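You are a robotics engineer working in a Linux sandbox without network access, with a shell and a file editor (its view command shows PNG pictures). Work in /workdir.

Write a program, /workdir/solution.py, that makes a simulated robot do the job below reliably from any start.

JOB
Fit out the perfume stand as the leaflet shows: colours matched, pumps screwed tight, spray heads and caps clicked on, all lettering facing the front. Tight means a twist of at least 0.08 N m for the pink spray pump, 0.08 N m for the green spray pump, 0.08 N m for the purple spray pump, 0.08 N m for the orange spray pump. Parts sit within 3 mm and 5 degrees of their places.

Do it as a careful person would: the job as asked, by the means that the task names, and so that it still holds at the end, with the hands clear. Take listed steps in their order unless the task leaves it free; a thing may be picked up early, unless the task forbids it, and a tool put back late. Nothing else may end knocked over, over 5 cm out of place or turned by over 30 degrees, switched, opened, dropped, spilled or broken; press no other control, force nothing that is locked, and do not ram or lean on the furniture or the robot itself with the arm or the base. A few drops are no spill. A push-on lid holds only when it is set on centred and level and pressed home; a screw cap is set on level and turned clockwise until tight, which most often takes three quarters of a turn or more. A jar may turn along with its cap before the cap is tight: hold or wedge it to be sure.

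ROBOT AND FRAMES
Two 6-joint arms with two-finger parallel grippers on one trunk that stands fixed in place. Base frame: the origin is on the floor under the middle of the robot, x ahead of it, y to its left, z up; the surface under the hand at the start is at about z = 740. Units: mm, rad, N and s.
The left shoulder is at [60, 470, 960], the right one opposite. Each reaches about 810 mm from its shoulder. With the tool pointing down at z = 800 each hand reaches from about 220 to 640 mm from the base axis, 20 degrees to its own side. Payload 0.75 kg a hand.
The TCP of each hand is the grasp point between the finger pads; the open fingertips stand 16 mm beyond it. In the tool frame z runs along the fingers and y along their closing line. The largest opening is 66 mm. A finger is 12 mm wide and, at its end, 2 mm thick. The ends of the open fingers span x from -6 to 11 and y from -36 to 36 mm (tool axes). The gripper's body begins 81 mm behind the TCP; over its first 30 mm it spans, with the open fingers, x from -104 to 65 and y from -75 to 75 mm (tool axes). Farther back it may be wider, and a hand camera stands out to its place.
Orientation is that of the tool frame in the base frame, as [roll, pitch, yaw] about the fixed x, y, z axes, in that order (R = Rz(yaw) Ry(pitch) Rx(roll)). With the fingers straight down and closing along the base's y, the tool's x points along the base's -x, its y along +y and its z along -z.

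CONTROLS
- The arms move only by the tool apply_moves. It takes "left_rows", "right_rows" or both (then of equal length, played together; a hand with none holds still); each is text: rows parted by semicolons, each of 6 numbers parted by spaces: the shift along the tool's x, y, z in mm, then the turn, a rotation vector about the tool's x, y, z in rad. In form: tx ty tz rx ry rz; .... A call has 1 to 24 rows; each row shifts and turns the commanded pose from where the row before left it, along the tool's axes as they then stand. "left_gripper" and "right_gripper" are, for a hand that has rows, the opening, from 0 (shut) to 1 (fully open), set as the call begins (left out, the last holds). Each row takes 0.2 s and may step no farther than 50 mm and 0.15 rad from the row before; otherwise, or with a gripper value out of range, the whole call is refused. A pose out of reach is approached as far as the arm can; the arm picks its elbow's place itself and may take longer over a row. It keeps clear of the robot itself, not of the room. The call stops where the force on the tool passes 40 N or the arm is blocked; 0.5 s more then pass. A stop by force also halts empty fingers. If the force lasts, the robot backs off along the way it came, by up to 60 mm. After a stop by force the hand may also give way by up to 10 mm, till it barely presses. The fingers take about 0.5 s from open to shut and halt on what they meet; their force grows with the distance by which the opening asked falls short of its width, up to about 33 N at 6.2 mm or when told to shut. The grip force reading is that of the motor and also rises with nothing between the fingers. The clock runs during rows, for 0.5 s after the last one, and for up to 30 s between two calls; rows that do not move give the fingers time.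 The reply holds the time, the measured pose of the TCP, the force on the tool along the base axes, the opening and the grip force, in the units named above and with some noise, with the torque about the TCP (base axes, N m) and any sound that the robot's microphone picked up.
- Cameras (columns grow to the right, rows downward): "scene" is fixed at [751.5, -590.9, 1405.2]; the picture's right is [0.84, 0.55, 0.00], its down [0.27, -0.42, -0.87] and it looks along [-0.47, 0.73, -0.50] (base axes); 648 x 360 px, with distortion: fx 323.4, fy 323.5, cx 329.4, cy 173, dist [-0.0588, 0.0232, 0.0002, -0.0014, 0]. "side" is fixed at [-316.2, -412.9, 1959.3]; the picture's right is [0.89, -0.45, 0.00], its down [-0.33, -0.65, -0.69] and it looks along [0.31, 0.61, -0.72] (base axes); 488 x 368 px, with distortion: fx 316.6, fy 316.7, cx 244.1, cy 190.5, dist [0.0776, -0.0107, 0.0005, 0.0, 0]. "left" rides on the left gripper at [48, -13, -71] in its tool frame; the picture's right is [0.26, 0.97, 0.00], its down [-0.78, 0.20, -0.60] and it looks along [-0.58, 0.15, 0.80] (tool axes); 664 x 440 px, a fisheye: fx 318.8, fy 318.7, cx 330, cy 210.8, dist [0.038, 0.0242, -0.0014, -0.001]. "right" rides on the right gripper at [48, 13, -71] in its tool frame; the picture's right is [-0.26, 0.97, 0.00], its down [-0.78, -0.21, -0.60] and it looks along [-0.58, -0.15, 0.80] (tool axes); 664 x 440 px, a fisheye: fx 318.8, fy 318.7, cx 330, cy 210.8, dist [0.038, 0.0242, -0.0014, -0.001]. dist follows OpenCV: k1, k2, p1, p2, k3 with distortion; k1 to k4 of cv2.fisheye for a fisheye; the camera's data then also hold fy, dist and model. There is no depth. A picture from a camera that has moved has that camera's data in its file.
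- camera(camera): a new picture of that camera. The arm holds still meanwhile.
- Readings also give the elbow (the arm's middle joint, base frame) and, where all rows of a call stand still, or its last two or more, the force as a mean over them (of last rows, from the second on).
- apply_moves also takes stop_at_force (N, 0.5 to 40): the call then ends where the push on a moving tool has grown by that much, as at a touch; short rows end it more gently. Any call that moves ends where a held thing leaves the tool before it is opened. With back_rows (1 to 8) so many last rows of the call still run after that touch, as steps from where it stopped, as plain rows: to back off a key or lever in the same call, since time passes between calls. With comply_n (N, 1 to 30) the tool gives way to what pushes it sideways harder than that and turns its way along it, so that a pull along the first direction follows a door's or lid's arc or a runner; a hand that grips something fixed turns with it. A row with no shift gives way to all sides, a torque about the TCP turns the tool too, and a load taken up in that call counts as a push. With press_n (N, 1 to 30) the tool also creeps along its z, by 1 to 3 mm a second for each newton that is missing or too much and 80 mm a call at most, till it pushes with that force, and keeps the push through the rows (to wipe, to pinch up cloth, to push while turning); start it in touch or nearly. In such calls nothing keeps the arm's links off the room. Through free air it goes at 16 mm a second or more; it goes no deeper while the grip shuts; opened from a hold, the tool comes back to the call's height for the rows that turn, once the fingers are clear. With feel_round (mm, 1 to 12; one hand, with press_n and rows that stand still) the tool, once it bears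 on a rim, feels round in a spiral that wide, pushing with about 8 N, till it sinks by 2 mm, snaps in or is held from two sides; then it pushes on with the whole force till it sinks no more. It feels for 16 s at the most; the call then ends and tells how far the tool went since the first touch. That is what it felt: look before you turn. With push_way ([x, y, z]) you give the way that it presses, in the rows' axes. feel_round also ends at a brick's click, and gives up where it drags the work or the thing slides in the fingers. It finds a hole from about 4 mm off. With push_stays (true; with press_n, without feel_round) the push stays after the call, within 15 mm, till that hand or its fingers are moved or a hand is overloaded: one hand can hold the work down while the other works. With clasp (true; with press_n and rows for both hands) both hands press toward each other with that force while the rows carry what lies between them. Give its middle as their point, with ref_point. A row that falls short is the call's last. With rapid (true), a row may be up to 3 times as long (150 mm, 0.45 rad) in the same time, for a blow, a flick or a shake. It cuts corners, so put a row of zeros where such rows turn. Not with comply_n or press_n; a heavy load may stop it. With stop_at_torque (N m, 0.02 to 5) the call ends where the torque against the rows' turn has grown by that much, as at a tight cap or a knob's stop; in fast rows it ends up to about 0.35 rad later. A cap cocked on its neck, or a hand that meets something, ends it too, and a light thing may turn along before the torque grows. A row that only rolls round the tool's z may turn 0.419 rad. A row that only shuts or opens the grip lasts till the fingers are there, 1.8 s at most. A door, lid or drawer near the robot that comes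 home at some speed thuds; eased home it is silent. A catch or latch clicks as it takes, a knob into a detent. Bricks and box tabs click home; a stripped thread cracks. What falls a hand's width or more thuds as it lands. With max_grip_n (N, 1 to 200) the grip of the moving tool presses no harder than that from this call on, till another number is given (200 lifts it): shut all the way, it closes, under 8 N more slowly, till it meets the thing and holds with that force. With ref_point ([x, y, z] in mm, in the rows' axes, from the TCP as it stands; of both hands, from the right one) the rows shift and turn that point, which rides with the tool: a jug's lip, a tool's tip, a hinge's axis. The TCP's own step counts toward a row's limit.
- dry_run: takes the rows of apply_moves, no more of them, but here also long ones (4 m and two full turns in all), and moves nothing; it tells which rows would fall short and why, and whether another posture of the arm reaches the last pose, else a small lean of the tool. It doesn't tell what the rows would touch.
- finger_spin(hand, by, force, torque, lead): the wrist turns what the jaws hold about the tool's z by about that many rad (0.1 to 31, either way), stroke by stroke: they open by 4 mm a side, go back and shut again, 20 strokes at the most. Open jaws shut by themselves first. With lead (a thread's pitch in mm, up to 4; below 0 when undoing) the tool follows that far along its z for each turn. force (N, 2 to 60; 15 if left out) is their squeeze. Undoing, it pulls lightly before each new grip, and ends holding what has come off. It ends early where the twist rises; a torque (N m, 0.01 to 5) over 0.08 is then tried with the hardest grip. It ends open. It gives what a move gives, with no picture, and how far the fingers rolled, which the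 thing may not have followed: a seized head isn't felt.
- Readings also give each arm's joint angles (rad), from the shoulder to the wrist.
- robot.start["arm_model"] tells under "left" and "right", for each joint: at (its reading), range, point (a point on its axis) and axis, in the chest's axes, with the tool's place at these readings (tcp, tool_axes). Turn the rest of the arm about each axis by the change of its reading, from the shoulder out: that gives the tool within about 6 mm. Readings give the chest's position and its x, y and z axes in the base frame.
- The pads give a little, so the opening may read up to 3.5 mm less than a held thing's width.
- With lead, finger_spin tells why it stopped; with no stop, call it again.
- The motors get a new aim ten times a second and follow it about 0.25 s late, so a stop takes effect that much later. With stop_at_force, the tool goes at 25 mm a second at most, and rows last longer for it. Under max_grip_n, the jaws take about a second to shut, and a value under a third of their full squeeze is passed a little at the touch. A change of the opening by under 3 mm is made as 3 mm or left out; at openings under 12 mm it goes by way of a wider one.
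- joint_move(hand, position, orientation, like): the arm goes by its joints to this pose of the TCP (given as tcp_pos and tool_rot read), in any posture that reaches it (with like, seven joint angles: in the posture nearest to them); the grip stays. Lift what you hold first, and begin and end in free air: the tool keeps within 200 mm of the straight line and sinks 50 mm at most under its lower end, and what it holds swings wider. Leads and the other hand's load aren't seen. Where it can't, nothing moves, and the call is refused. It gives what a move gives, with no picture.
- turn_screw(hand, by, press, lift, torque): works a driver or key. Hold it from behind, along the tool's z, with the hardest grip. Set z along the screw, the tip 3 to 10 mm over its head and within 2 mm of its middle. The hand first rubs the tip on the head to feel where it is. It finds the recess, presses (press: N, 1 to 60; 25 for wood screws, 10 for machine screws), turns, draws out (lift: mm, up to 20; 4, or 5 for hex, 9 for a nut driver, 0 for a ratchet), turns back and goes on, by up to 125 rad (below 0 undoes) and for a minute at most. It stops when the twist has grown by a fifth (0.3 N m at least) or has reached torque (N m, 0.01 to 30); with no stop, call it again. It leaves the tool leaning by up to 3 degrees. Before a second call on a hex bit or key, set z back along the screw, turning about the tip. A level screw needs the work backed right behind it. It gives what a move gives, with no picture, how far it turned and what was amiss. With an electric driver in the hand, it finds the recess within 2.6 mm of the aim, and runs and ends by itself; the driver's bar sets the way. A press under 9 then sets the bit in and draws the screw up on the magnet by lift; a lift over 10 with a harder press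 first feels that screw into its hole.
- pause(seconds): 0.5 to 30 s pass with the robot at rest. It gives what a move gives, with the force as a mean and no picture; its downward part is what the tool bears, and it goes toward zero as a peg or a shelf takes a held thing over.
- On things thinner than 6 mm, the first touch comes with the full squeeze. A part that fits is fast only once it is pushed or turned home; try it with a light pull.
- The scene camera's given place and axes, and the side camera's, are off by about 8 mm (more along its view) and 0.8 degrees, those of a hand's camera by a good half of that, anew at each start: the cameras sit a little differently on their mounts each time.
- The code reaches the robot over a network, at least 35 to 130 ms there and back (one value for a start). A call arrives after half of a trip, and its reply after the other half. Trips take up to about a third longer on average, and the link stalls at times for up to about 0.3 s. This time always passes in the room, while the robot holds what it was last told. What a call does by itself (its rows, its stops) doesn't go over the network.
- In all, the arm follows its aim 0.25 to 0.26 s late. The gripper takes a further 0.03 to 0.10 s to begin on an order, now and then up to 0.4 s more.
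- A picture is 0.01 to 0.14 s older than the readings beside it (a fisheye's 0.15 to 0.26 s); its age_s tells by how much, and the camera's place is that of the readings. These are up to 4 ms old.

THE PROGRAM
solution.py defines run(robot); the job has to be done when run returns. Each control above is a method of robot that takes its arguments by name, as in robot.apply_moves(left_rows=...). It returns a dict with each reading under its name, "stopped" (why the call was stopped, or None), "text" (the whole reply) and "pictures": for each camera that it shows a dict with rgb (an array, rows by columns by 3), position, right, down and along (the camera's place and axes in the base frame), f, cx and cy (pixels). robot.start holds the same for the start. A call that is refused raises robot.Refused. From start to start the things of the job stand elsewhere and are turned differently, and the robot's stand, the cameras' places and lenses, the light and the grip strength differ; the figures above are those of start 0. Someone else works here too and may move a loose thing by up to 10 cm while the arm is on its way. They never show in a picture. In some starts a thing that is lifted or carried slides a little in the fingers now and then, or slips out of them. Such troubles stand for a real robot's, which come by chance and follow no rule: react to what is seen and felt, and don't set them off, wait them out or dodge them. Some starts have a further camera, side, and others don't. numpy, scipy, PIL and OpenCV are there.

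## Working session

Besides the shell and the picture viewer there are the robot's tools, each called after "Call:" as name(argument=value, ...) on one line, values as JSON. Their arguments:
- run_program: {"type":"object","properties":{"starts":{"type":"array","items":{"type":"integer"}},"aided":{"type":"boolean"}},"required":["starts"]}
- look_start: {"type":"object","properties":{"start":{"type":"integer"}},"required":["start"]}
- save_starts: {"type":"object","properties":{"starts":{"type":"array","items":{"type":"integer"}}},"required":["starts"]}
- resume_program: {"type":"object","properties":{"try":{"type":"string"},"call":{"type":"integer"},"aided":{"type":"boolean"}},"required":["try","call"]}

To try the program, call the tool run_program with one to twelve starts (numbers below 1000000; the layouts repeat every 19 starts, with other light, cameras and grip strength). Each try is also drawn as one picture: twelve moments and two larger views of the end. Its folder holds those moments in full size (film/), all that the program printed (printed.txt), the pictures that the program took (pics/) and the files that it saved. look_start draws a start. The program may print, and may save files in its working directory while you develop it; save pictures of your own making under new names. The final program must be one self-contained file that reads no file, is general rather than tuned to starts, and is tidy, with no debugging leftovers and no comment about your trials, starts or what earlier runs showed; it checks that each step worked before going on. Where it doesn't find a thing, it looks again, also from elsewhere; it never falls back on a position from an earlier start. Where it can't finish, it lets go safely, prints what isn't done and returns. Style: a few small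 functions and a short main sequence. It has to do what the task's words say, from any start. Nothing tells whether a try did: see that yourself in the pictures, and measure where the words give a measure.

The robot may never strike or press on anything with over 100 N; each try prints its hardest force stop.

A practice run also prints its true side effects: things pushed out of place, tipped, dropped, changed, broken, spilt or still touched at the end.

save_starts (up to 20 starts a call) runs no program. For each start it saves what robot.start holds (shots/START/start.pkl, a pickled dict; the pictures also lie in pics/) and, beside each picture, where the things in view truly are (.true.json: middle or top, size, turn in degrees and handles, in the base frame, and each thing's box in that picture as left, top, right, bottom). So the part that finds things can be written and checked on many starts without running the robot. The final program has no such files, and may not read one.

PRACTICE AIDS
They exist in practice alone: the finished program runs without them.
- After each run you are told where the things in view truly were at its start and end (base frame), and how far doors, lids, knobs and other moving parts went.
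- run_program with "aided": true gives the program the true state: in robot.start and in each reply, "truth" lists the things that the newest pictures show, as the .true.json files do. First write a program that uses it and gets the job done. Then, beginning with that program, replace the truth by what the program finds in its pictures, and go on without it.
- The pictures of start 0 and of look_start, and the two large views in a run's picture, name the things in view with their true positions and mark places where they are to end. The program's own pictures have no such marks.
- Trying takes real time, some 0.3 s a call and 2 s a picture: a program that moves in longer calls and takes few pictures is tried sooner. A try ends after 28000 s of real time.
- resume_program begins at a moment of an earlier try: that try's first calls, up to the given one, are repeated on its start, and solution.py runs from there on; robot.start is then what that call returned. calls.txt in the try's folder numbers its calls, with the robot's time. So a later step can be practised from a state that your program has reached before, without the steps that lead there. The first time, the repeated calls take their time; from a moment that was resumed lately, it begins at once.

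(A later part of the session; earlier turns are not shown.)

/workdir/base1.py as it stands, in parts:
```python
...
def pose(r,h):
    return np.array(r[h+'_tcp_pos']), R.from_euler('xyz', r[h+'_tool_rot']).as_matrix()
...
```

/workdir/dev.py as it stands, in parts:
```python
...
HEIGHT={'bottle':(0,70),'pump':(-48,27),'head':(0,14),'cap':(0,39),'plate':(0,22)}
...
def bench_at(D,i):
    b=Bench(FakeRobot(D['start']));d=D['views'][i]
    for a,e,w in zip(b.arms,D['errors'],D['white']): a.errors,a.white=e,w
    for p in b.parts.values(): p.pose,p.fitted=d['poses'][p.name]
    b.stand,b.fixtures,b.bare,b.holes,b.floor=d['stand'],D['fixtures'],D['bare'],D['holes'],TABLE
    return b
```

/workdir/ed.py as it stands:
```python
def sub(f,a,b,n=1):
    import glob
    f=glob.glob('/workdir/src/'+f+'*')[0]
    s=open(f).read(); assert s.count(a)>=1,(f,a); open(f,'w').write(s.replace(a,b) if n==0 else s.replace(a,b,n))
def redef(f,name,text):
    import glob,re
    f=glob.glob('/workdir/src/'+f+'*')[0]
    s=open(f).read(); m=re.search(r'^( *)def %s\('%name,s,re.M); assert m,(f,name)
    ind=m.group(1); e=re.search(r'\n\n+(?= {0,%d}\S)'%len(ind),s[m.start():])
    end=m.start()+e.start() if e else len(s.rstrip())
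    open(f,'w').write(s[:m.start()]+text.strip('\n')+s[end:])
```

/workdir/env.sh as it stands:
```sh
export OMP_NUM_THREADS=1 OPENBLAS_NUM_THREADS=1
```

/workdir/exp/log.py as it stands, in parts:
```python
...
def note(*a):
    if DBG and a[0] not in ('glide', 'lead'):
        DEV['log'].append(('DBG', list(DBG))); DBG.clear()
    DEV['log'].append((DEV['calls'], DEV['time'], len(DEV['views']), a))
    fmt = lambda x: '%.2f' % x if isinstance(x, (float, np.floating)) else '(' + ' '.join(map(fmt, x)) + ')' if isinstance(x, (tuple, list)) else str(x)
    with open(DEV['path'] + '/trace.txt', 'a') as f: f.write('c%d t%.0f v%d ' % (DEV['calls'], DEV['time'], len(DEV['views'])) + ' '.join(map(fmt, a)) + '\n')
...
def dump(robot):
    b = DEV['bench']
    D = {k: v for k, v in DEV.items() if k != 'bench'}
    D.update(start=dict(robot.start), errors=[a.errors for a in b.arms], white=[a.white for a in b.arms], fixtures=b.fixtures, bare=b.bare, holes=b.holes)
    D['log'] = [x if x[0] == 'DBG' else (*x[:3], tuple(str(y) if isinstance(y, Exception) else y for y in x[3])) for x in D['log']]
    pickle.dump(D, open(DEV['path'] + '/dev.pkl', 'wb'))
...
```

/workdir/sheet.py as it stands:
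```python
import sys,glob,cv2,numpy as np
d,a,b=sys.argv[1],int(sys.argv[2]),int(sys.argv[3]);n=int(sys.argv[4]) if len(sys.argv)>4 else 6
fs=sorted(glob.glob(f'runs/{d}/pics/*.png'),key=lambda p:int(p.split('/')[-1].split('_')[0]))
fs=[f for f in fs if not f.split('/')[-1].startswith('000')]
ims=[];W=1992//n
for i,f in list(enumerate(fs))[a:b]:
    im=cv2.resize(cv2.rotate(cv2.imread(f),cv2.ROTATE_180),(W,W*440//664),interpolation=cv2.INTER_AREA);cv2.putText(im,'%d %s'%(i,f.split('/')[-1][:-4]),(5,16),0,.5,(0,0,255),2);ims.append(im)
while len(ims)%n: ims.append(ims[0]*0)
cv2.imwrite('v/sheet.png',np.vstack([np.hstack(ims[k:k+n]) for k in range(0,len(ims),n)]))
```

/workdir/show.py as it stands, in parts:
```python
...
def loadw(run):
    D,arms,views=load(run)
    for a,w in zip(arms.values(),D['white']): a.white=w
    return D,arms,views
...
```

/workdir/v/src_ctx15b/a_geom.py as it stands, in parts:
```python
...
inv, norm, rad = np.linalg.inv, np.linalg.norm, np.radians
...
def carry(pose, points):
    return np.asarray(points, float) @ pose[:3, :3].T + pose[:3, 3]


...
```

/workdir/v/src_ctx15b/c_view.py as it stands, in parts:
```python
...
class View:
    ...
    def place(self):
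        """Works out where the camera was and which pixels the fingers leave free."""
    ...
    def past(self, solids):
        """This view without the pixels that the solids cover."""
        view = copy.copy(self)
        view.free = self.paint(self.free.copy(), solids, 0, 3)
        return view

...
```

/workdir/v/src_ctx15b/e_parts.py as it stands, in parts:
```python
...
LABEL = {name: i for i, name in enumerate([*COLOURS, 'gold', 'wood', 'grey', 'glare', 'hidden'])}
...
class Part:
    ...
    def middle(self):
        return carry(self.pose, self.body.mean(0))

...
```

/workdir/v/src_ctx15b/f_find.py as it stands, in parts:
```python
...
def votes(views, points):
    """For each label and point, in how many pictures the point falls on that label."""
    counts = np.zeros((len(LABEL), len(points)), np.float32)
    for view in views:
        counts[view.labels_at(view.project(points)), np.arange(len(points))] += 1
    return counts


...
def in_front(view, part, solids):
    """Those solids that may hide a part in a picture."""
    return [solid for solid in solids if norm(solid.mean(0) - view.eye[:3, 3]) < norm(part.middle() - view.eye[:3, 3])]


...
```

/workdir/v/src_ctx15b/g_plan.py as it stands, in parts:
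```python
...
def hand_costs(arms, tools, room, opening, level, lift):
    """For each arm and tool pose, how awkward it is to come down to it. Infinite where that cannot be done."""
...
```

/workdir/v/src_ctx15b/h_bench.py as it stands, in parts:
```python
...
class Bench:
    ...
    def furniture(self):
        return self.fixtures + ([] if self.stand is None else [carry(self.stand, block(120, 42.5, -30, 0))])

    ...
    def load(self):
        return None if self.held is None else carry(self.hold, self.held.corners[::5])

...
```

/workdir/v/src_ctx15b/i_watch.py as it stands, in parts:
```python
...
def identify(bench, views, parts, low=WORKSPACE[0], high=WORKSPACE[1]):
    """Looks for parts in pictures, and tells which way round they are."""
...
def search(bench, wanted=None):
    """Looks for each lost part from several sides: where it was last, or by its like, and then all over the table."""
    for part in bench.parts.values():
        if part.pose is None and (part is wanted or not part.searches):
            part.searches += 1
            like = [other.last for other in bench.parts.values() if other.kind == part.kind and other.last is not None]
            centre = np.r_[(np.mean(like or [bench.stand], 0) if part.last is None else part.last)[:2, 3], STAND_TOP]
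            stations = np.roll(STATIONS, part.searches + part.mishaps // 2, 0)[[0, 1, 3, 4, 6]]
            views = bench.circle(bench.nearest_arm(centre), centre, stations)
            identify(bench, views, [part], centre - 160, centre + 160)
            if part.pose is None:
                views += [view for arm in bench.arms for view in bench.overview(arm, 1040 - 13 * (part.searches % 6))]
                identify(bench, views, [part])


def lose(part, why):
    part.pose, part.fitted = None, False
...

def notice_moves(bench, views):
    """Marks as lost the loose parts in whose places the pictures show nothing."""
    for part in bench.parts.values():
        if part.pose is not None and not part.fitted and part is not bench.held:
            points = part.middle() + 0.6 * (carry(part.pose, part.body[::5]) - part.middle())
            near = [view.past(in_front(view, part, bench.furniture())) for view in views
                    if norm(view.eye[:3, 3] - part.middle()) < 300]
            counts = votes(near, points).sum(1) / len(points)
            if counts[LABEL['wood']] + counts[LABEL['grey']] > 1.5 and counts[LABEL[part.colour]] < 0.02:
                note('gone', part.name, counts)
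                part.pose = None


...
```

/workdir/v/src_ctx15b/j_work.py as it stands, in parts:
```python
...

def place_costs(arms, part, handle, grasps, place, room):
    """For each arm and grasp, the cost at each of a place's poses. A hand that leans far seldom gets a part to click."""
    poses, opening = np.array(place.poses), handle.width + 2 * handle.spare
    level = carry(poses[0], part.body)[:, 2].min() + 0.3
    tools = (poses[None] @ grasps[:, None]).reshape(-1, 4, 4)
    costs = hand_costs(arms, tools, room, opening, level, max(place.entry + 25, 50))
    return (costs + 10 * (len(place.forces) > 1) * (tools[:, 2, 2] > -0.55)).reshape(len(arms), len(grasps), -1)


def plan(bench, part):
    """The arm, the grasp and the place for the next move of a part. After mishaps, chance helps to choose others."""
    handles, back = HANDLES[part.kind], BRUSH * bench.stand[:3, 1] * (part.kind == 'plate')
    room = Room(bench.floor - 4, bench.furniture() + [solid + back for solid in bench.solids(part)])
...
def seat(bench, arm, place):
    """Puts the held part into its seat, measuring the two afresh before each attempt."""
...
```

View /workdir/v/sheet.png

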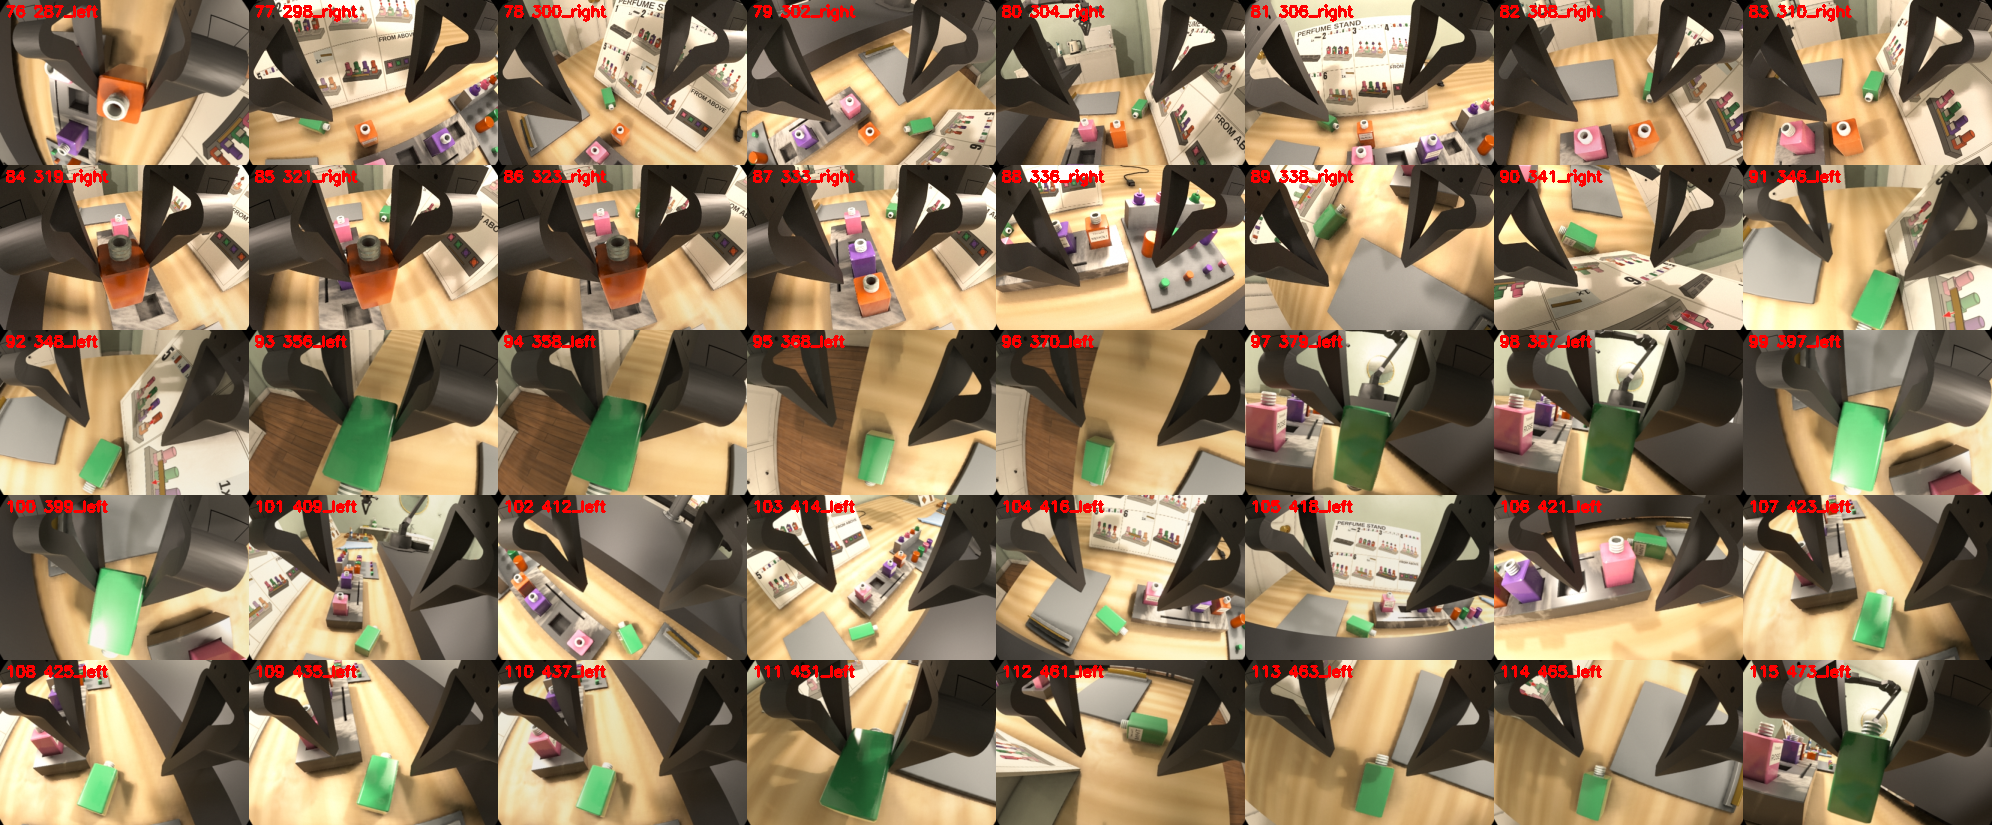

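```bash
cd /workdir && for f in runs/02[2-9]_*/trace.txt runs/03*/trace.txt; do awk -v f=$f '/TRANSFER|SCREW|STANDUP/{last=$0} /passed its limit/ && /TEXT/{match($0,/limit at [0-9]+ N/); print substr(f,6,12), $1, substr($0,RSTART+9,RLENGTH-9), "|", substr(last,index(last,"v"),75), "|", substr(prev,index(prev," v")+5,60)} {prev=$0}' $f; done; cat runs/035_start303/printed.txt runs/035_start310/printed.txt
```

```text
023_start144 c639 40 N | v120 TRANSFER purple head right lean [40.   39.96] True [436.16 123.75 829. |  push 19 -3.79 (16.90 22.60 24.60) 1
024_start152 c651 45 N | v120 TRANSFER green cap right lean [19.98 20.03] True [393.19  63.74 809.66 |  hold green cap [-0. -0.  0.] [ 0. -0. -0.] [ 0.   -0.1  -0.
024_start152 c659 50 N | v120 TRANSFER green cap right lean [19.98 20.03] True [393.19  63.74 809.66 |  hold green cap [-0. -0.  0.] [ 0.  0. -0.] [ 0.   -0.1  -0.
024_start152 c663 40 N | v120 TRANSFER green cap right lean [19.98 20.03] True [393.19  63.74 809.66 |  TEXT None stops so far: 2, the hardest at 50 N
024_start152 c671 41 N | v120 TRANSFER green cap right lean [19.98 20.03] True [393.19  63.74 809.66 |  hold green cap [ 1.35 -0.35  0.71] [ 0.57 16.13 -0.06] [ 0.
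024_start152 c677 40 N | v120 TRANSFER green cap right lean [19.98 20.03] True [393.19  63.74 809.66 |  hold green cap [ 0.71 -0.43 -0.39] [0.3  2.01 0.01] [ 0.12 
024_start152 c685 47 N | v120 TRANSFER green cap right lean [19.98 20.03] True [393.19  63.74 809.66 |  hold green cap [ 0.8  -0.38  0.05] [0.34 1.82 0.01] [ 0.04 
024_start152 c691 40 N | v120 TRANSFER green cap right lean [19.98 20.03] True [393.19  63.74 809.66 |  hold green cap [ 0.8  -0.29 -1.36] [0.49 2.6  0.03] [ 0.16 
024_start152 c697 50 N | v120 TRANSFER green cap right lean [19.98 20.03] True [393.19  63.74 809.66 |  hold green cap [1.67 0.15 3.9 ] [-0.17  3.97  0.  ] [ 0.1  
024_start152 c703 40 N | v120 TRANSFER green cap right lean [19.98 20.03] True [393.19  63.74 809.66 |  hold green cap [-0. -0.  0.] [ 0.  0. -0.] [ 0.   -0.1  -0.
024_start152 c711 44 N | v120 TRANSFER green cap right lean [19.98 20.03] True [393.19  63.74 809.66 |  hold green cap [1.05 0.39 4.21] [-0.22  2.94 -0.01] [ 0.07 
024_start152 c719 43 N | v120 TRANSFER green cap right lean [19.98 20.03] True [393.19  63.74 809.66 |  hold green cap [-0.06  0.21 -1.24] [ 0.11  0.16 -0.  ] [ 0.
024_start152 c725 40 N | v120 TRANSFER green cap right lean [19.98 20.03] True [393.19  63.74 809.66 |  hold green cap [ 0.71 -0.51 -0.69] [ 0.27  1.99 -0.02] [ 0.
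024_start152 c731 43 N | v120 TRANSFER green cap right lean [19.98 20.03] True [393.19  63.74 809.66 |  hold green cap [-0. -0.  0.] [ 0. -0. -0.] [ 0.   -0.1  -0.
024_start152 c739 40 N | v120 TRANSFER green cap right lean [19.98 20.03] True [393.19  63.74 809.66 |  hold green cap [-0.01  0.01 -0.17] [0.01 0.03 0.  ] [ 0.01 
024_start152 c747 43 N | v120 TRANSFER green cap right lean [19.98 20.03] True [393.19  63.74 809.66 |  hold green cap [ 0.12 -0.08  0.04] [0.04 0.31 0.  ] [ 0.02 
024_start152 c753 40 N | v120 TRANSFER green cap right lean [19.98 20.03] True [393.19  63.74 809.66 |  hold green cap [-0. -0. -0.] [ 0.  0. -0.] [ 0.   -0.1  -0.
024_start152 c757 40 N | v120 TRANSFER green cap right lean [19.98 20.03] True [393.19  63.74 809.66 |  TEXT None stops so far: 16, the hardest at 50 N
024_start152 c765 40 N | v120 TRANSFER green cap right lean [19.98 20.03] True [393.19  63.74 809.66 |  hold green cap [ 0.14 -0.1   0.06] [0.04 0.34 0.  ] [ 0.01 
024_start152 c771 40 N | v120 TRANSFER green cap right lean [19.98 20.03] True [393.19  63.74 809.66 |  hold green cap [0.4  0.18 2.06] [-0.09  1.12 -0.01] [ 0.12 
024_start152 c777 47 N | v120 TRANSFER green cap right lean [19.98 20.03] True [393.19  63.74 809.66 |  hold green cap [-0.56 -0.42 -2.28] [-0.38  0.29  0.02] [ 0.
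024_start152 c783 40 N | v120 TRANSFER green cap right lean [19.98 20.03] True [393.19  63.74 809.66 |  hold green cap [0.58 0.14 1.77] [-0.06  1.69 -0.  ] [ 0.06 
024_start152 c791 40 N | v120 TRANSFER green cap right lean [19.98 20.03] True [393.19  63.74 809.66 |  hold green cap [-0.05 -0.07 -0.42] [-0.05  0.13  0.01] [ 0.
024_start152 c797 44 N | v120 TRANSFER green cap right lean [19.98 20.03] True [393.19  63.74 809.66 |  hold green cap [0.24 0.23 1.57] [-0.13  0.59 -0.  ] [ 0.12 
024_start152 c805 41 N | v120 TRANSFER green cap right lean [19.98 20.03] True [393.19  63.74 809.66 |  hold green cap [0.59 0.45 0.65] [-0.04  2.6  -0.02] [ 0.08 
024_start152 c811 45 N | v120 TRANSFER green cap right lean [19.98 20.03] True [393.19  63.74 809.66 |  hold green cap [0.47 0.09 1.88] [-0.04  1.33 -0.01] [ 0.08 
024_start152 c819 43 N | v120 TRANSFER green cap right lean [19.98 20.03] True [393.19  63.74 809.66 |  hold green cap [0.26 0.23 1.77] [-0.09  0.9  -0.01] [ 0.1  
024_start152 c825 44 N | v120 TRANSFER green cap right lean [19.98 20.03] True [393.19  63.74 809.66 |  hold green cap [0.23 0.15 9.16] [ -0.06 -11.19  -0.  ] [ 0.
024_start152 c832 43 N | v120 TRANSFER green cap right lean [19.98 20.03] True [393.19  63.74 809.66 |  hold green cap [-0.09  0.07 -0.83] [-0.01 -0.03  0.  ] [ 0.
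024_start152 c839 40 N | v120 TRANSFER green cap right lean [19.98 20.03] True [393.19  63.74 809.66 |  hold green cap [0.2  0.31 1.73] [-0.18  0.41  0.  ] [ 0.12 
024_start152 c846 44 N | v120 TRANSFER green cap right lean [19.98 20.03] True [393.19  63.74 809.66 |  hold green cap [0.4  0.06 1.58] [-0.04  1.06 -0.  ] [ 0.08 
024_start152 c852 46 N | v120 TRANSFER green cap right lean [19.98 20.03] True [393.19  63.74 809.66 |  hold green cap [0.1  0.23 1.96] [-0.13  0.11 -0.02] [ 0.11 
024_start152 c856 40 N | v120 TRANSFER green cap right lean [19.98 20.03] True [393.19  63.74 809.66 |  TEXT None stops so far: 31, the hardest at 50 N
024_start152 c860 40 N | v120 TRANSFER green cap right lean [19.98 20.03] True [393.19  63.74 809.66 |  TEXT None stops so far: 32, the hardest at 50 N
024_start152 c867 44 N | v120 TRANSFER green cap right lean [19.98 20.03] True [393.19  63.74 809.66 |  hold green cap [-0.09  0.1  -1.21] [0.04 0.22 0.  ] [ 0.   
024_start170 c735 40 N | v143 TRANSFER gold plate left lean [15.01  4.  ] True [362.06 -57.3  753.43 |  glide [ 4.45 -3.34  0.43] [-2.71  0.49  1.7 ]
024_start170 c805 40 N | v151 TRANSFER gold plate left lean [15.01  4.  ] True [360.41 -56.75 751.84 |  glide [ 0.81  1.95 -4.7 ] [-1.97  0.53  2.64]
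025_start189 c708 40 N | v140 TRANSFER gold plate left lean [14.97  4.  ] True [361.26 -54.22 754.08 |  glide [-0.1   1.07 -9.58] [-1.5  -0.2   6.14]
031_start214 c77 40 N | v29 TRANSFER pink bottle left lean [0.16 0.  ] False [604.55 520.2  755.9 ] | hold pink bottle [-0.21  0.19 10.09] [ -0.11 -18.31   0.55] 
the right hand did not get to its place
Not done: nothing
the orange cap is not where it was
Not done: nothing
```

```bash
cd /workdir && . ./env.sh && ls runs/035_start311/pics | grep -c png && python sheet.py 035_start311 30 100 10
```

```text
206
```

View /workdir/v/sheet.png

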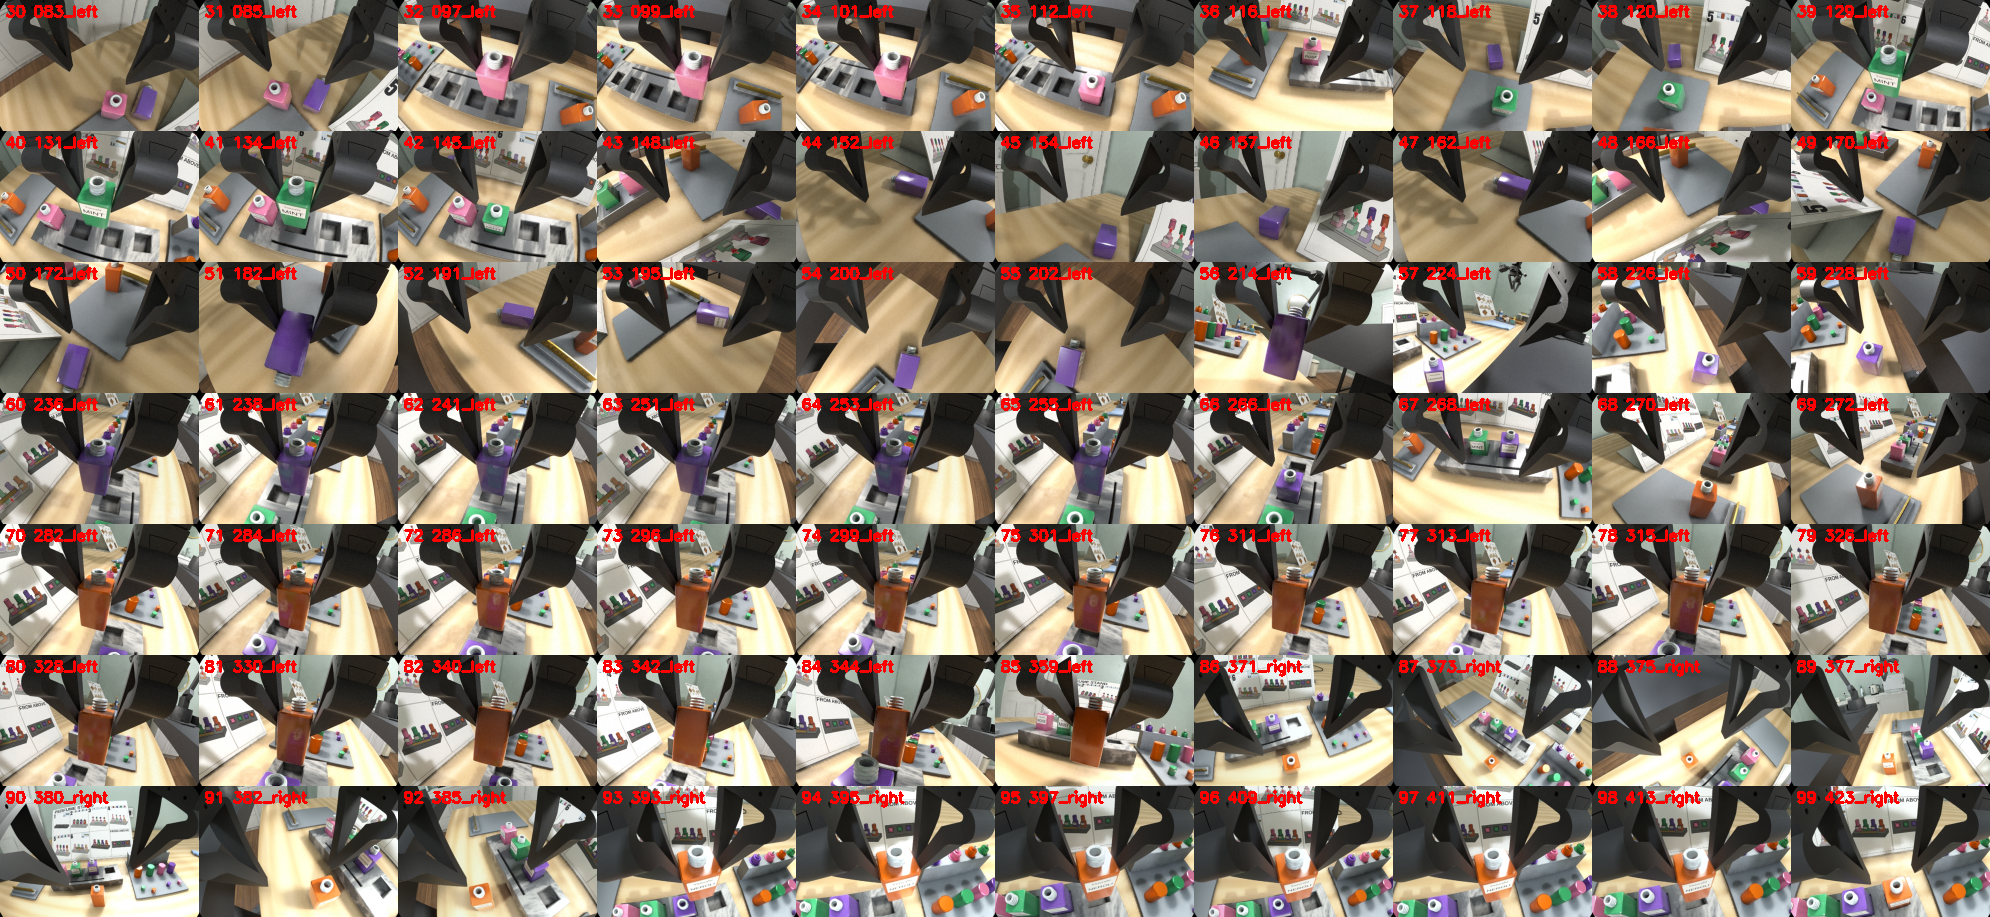

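```bash
cd /workdir && . ./env.sh && python sheet.py 035_start311 100 170 10 && cp v/sheet.png v/sheet2.png && python sheet.py 035_start300 42 112 10
```

```text
(no output)
```

View /workdir/v/sheet2.png

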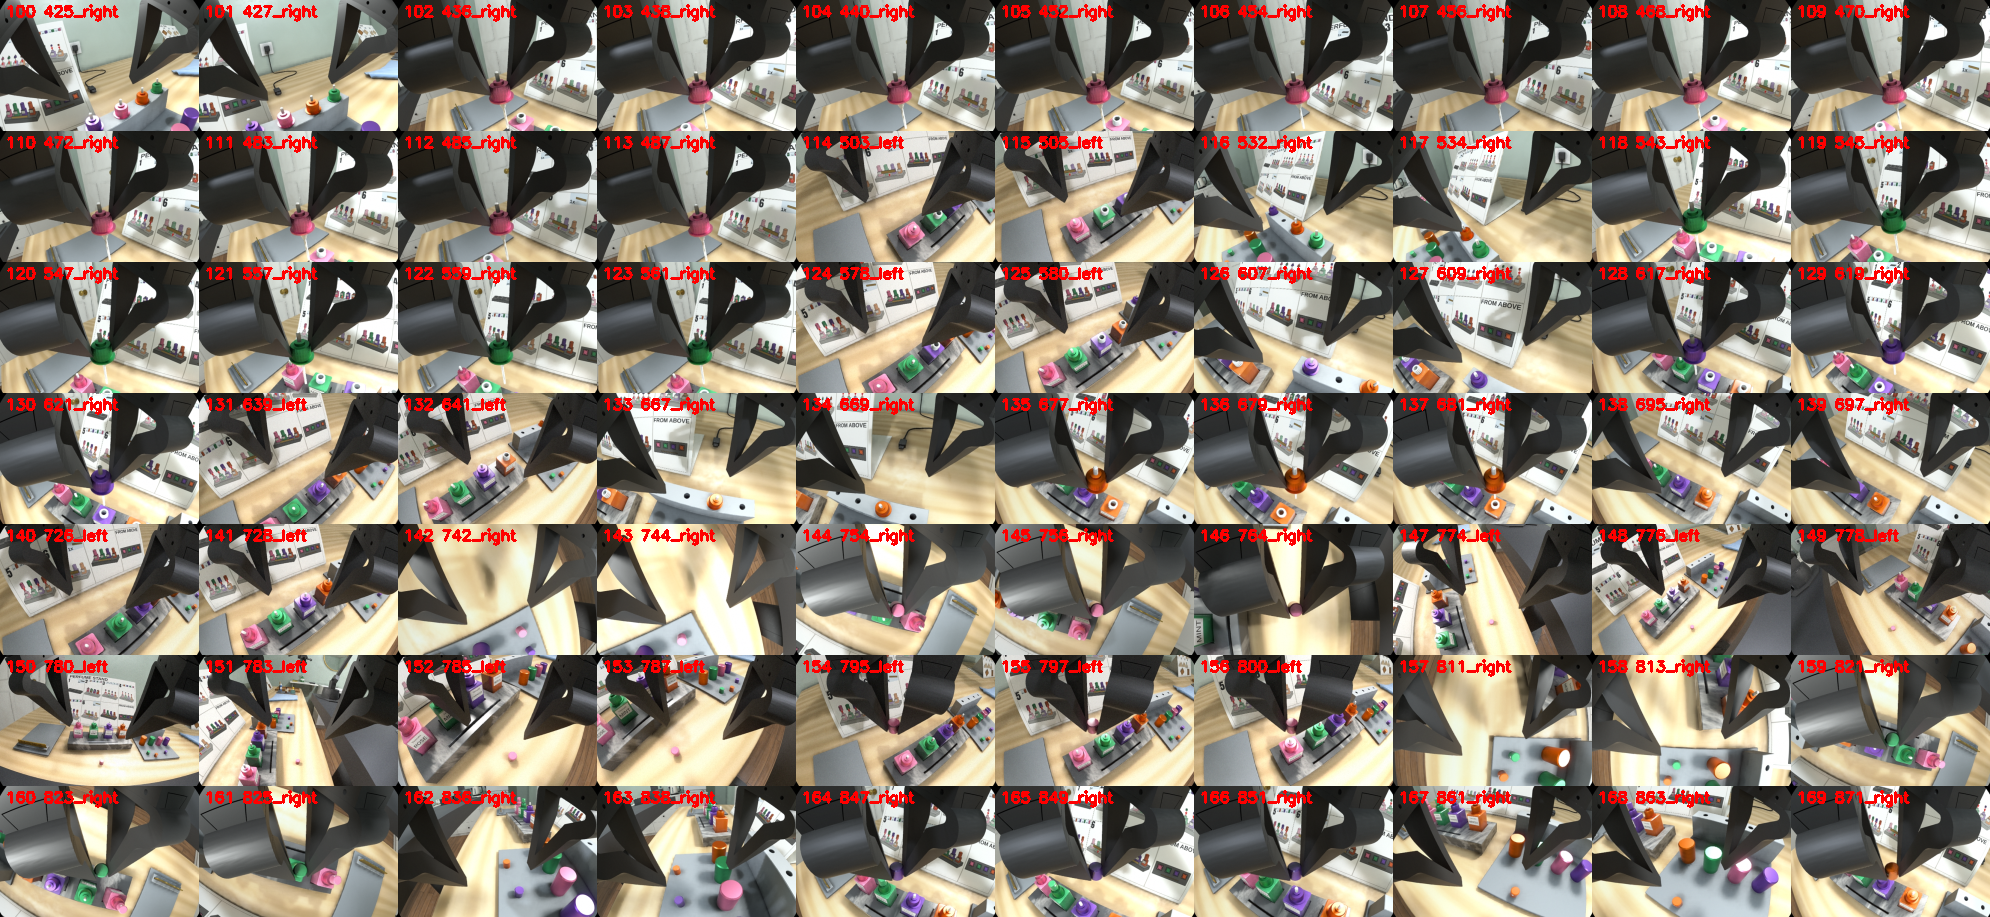

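View /workdir/v/sheet.png

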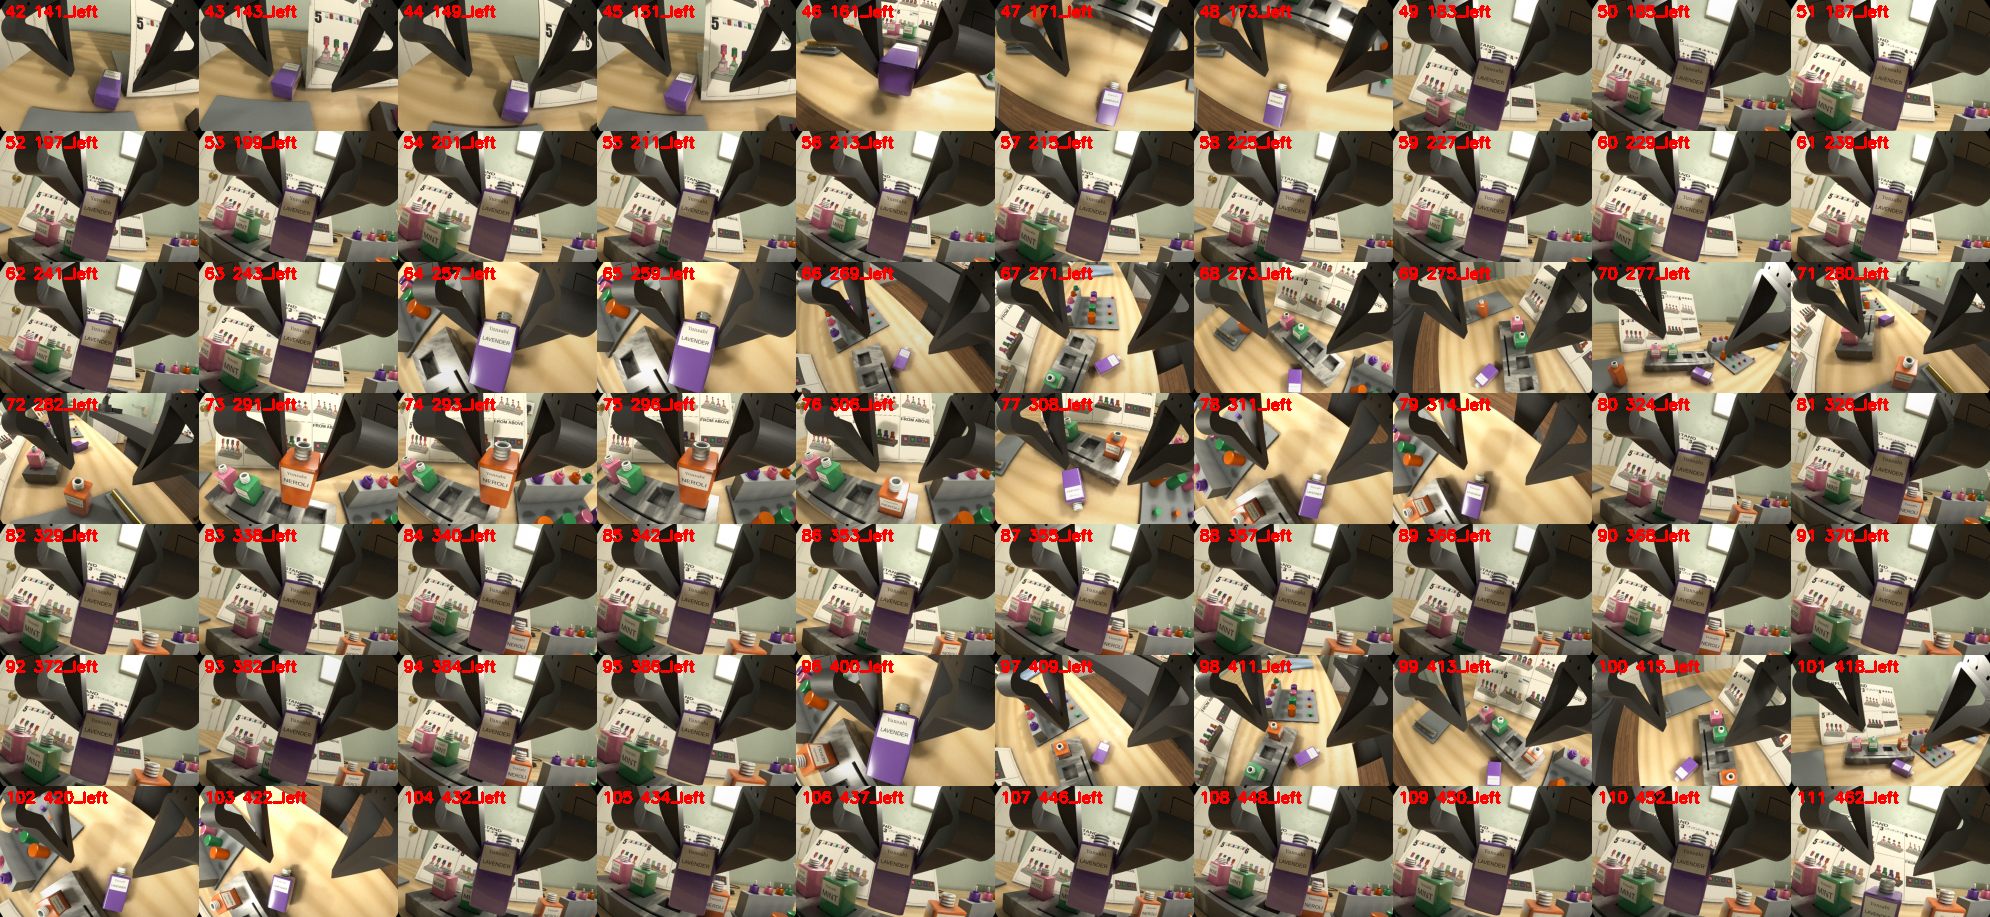

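```bash
cd /workdir && . ./env.sh && cat > stat11.py <<'E'
import pickle,glob,numpy as np,collections,sys
R=[]
for f in sorted(glob.glob('runs/02[3-7]_*/dev.pkl')+glob.glob('runs/03*/dev.pkl')):
    D=pickle.load(open(f,'rb'));L=[x for x in D['log'] if x[0]!='DBG'];M={c:r for c,k,r in D['moves']}
    idx=[i for i,x in enumerate(L) if x[3][0] in('TRANSFER','SCREW','STANDUP','END')]
    for a,b in zip(idx,idx[1:]):
        t=L[a][3]
        if t[0]!='TRANSFER' or not t[5]: continue
        seg=L[a:b];n=sum(x[3][0]=='stand' for x in seg)
        tr=[x[3][1] for x in seg if x[3][0]=='TROUBLE']
        st=[i for i,x in enumerate(seg) if x[3][0]=='stand']
        leads=[x for x in seg[st[0]:] if x[3][0]=='lead'] if st else []
        if not leads: continue
        bad=any('into its seat' in str(x) for x in tr)
        if tr and not bad: continue
        q3=M[leads[0][0]][t[2]+'_joint angles'][3]
        R.append((t[1].split()[1],t[4][1],q3,len(leads),bad,f[5:17],t[1]))
pickle.dump(R,open('/tmp/seats.pkl','wb'))
for kind in ('bottle','pump','head','cap','plate'):
    print(kind,'rows lean, cols elbow <.7 <.85 <1 <1.3 more : n, tries/seat, failed')
    for lo,hi in ((0,12),(12,25),(25,35),(35,45),(45,55),(55,99)):
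        out=[]
        for a,b in ((0,.7),(.7,.85),(.85,1),(1,1.3),(1.3,9)):
            S=[r for r in R if r[0]==kind and lo<=r[1]<hi and a<=r[2]<b]
            out.append('%3d %.1f %d'%(len(S),np.mean([r[3] for r in S]),sum(r[4] for r in S)) if S else ' '*9)
        if any(o.strip() for o in out): print('  %2d'%lo,' | '.join(out))
E
timeout 500 python stat11.py
```

```text
bottle rows lean, cols elbow <.7 <.85 <1 <1.3 more : n, tries/seat, failed
   0   4 1.0 0 |   9 1.4 0 |  61 1.5 1 |  88 1.1 1 |  88 1.1 0
  12   6 1.0 0 |  12 1.5 0 |  21 1.3 0 |  11 1.2 0 |          
  25           |  11 1.8 1 |   1 1.0 0 |   3 2.3 0 |   3 1.0 0
  35           |           |   1 1.0 0 |           |  12 1.4 0
  45           |           |           |  10 2.5 2 |  19 2.0 2
  55           |           |           |           |   1 1.0 0
pump rows lean, cols elbow <.7 <.85 <1 <1.3 more : n, tries/seat, failed
   0   1 1.0 0 |  21 1.2 0 |  19 1.1 0 |  31 1.0 0 |  33 1.0 0
  12   3 2.3 0 |  40 1.3 0 |  10 1.1 0 |           |   2 1.0 0
  25           |  18 1.2 0 |  21 1.2 0 |   5 1.0 0 |   4 1.0 0
  35           |  16 1.2 0 |  17 1.1 0 |   1 1.0 0 |   9 1.0 0
  45  12 1.2 0 |   6 1.5 0 |           |           |  11 1.0 0
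  55           |           |           |           |  20 1.2 1
head rows lean, cols elbow <.7 <.85 <1 <1.3 more : n, tries/seat, failed
   0           |  15 1.3 1 |  43 1.4 3 |  28 1.9 6 |  60 1.1 1
  12   3 1.0 0 |  22 1.1 0 |  25 1.2 1 |   4 1.0 0 |  24 1.2 1
  25           |   6 1.0 0 |  20 1.1 0 |  16 1.0 0 |          
  35   5 1.0 0 |   5 1.0 0 |   8 1.0 0 |   5 4.0 3 |   1 1.0 0
  55           |           |           |   1 6.0 1 |   2 1.0 0
cap rows lean, cols elbow <.7 <.85 <1 <1.3 more : n, tries/seat, failed
   0           |  16 1.1 0 |  34 1.1 0 |  34 1.1 0 |  28 1.3 1
  12   1 1.0 0 |  22 1.3 0 |  24 1.1 0 |   1 1.0 0 |   4 1.0 0
  25   2 3.5 1 |  13 1.2 0 |  24 1.5 1 |   2 1.0 0 |  11 1.4 0
  35   8 1.0 0 |  14 1.4 0 |   5 2.0 0 |           |   4 1.0 0
  45           |           |           |           |  32 1.9 5
  55           |           |           |           |   3 6.0 3
plate rows lean, cols elbow <.7 <.85 <1 <1.3 more : n, tries/seat, failed
   0   2 1.0 0 |   5 1.0 0 |   9 1.0 0 |  36 1.0 0 |  18 1.0 0
  12           |   2 1.0 0 |   2 1.0 0 |           |          
```

```bash
cd /workdir && . ./env.sh && timeout 100 python - <<'E'
from ed import *
redef('i_','notice_moves','''def notice_moves(bench, views):
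    """Marks as lost the loose parts in whose places most of the pictures show nothing."""
    for part in bench.parts.values():
        if part.pose is not None and not part.fitted and part is not bench.held:
            points = part.middle() + 0.6 * (carry(part.pose, part.body[::5]) - part.middle())
            shares = [votes([view.past(in_front(view, part, bench.furniture()))], points).mean(1) for view in views
                      if norm(view.eye[:3, 3] - part.middle()) < 300]
            empty = sum(share[LABEL['wood']] + share[LABEL['grey']] > 0.75 and share[LABEL[part.colour]] < 0.02 for share in shares)
            if empty > max(1, sum(share[LABEL[part.colour]] > 0.3 for share in shares)):
                note('gone', part.name, empty, len(shares))
                part.pose = None
''')
sub('i_',"""                identify(bench, views, [part])

""","""                identify(bench, views, [part])
            notice_moves(bench, views[:5])

""")
redef('j_','place_costs','''def place_costs(arms, part, handle, grasps, place, room):
    """For each arm and grasp, the cost at each of a place's poses.

    A hand that leans far seldom gets a part to click, and sees little of a seat. After a mishap it keeps more upright.
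    """
    poses, opening = np.array(place.poses), handle.width + 2 * handle.spare
    level = carry(poses[0], part.body)[:, 2].min() + 0.3
    tools = (poses[None] @ grasps[:, None]).reshape(-1, 4, 4)
    costs = hand_costs(arms, tools, room, opening, level, max(place.entry + 25, 50))
    upright = 0.8 if part.mishaps and place.entry and part.kind != 'pump' else 0.55 * (len(place.forces) > 1)
    return (costs + 10 * (-tools[:, 2, 2] < upright)).reshape(len(arms), len(grasps), -1)
''')
E
cat > t101.py <<'E'
from show import *
run=sys.argv[1]
D=pickle.load(open(f'runs/{run}/dev.pkl','rb'))
ev=[(x[2],x[3]) for x in D['log'] if x[0]!='DBG' and x[3][0] in('identify','locate') and x[2]>30]
D,arms,views=loadw(run)
NAME={'bottle':'%s perfume bottle','pump':'%s spray pump','head':'%s spray head','cap':'%s perfume cap','plate':'name plate%.0s'}
n=0;flag=[];miss=[]
for v,e in ev:
    k=5 if e[0]=='identify' else 2
    b=bench_at(D,v-1);b.arms=list(arms.values())
    if any(p.pose is not None and p.kind=='plate' and abs(p.pose[2,3]-740)<12 and p.moves for p in b.parts.values()): continue
    for p in b.parts.values():
        if p.name==e[1]: p.pose=None
    before={p:p.pose for p in b.parts.values() if p.pose is not None and not p.fitted}
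    notice_moves(b,views[v-k:v]);n+=1
    for p,P in before.items():
        t=D['views'][v-1]['truth'].get(NAME[p.kind]%p.colour);lo,hi=HEIGHT[p.kind]
        off=None if t is None else round(norm(np.array(t['centre'])-carry(P,(lo+hi)/2*Z)))
        if p.pose is None: flag.append((v,e[0][0],p.name,off))
        elif off and off>25 and k==5 and norm(views[v-1].eye[:3,3]-P[:3,3])<300: miss.append((v,p.name,off))
print(run,n,'flag',flag,'miss',miss)
E
ls runs | grep -E '^(025|027|031|033|034)_' | while read r; do [ -f runs/$r/dev.pkl ] && echo $r; done | timeout 560 xargs -P2 -n1 python t101.py 2>&1 | grep -v "flag \[\] miss \[\]" | cut -c1-330
```

```text
025_start171 18 flag [(102, 'l', 'purple cap', 35)] miss []
027_start199 23 flag [(105, 'l', 'pink cap', 56)] miss []
027_start201 21 flag [(103, 'l', 'purple cap', 54)] miss []
031_start214 30 flag [(160, 'i', 'orange head', 17), (162, 'l', 'orange head', 17)] miss []
031_start216 21 flag [(101, 'l', 'orange cap', 1)] miss []
031_start221 21 flag [(129, 'l', 'purple cap', 35)] miss []
```

```bash
cd /workdir && . ./env.sh && grep -E "gone|identify orange cap|locate orange cap" runs/031_start216/trace.txt runs/031_start214/trace.txt | cut -c1-170; timeout 100 python show.py 031_start216:orange_cap:70:99,100 
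```

```text
runs/031_start216/trace.txt:c59 t105 v28 identify orange cap ([ 413.17 -137.19  748.11] [-0.  0.  1.]) [ 0.5  -9.06]
runs/031_start216/trace.txt:c477 t836 v101 gone orange cap [0. 0. 0. 0. 0. 0. 2. 0. 0.]
runs/031_start216/trace.txt:c492 t867 v106 identify orange cap ([ 361.63 -178.4   748.04] [-0.  0.  1.]) [ 0.5 -2.5]
runs/031_start216/trace.txt:c677 t1128 v144 locate orange cap [-0.6  -0.01 -0.06] [ 0.02 -0.05 -2.68] 1.42
runs/031_start214/trace.txt:c59 t101 v28 identify orange cap ([ 306.16 -132.37  748.18] [-0.  0.  1.]) [ 0.5  -7.37]
runs/031_start214/trace.txt:c762 t1181 v162 gone orange head [0.   0.   0.   0.   0.   0.   1.92 0.   0.08]
runs/031_start214/trace.txt:c930 t1426 v201 locate orange cap [1.02 3.46 0.1 ] [-0.   -0.   -0.57] 0.28
runs/031_start214/trace.txt:c944 t1452 v206 identify orange cap ([ 314.23 -121.7   748.36] [ 0. -0.  1.]) [ 0.5 -2.5]
runs/031_start214/trace.txt:c948 t1458 v208 locate orange cap [-0.47 -0.31 -0.71] [0.02 0.04 2.61] 1.10
```

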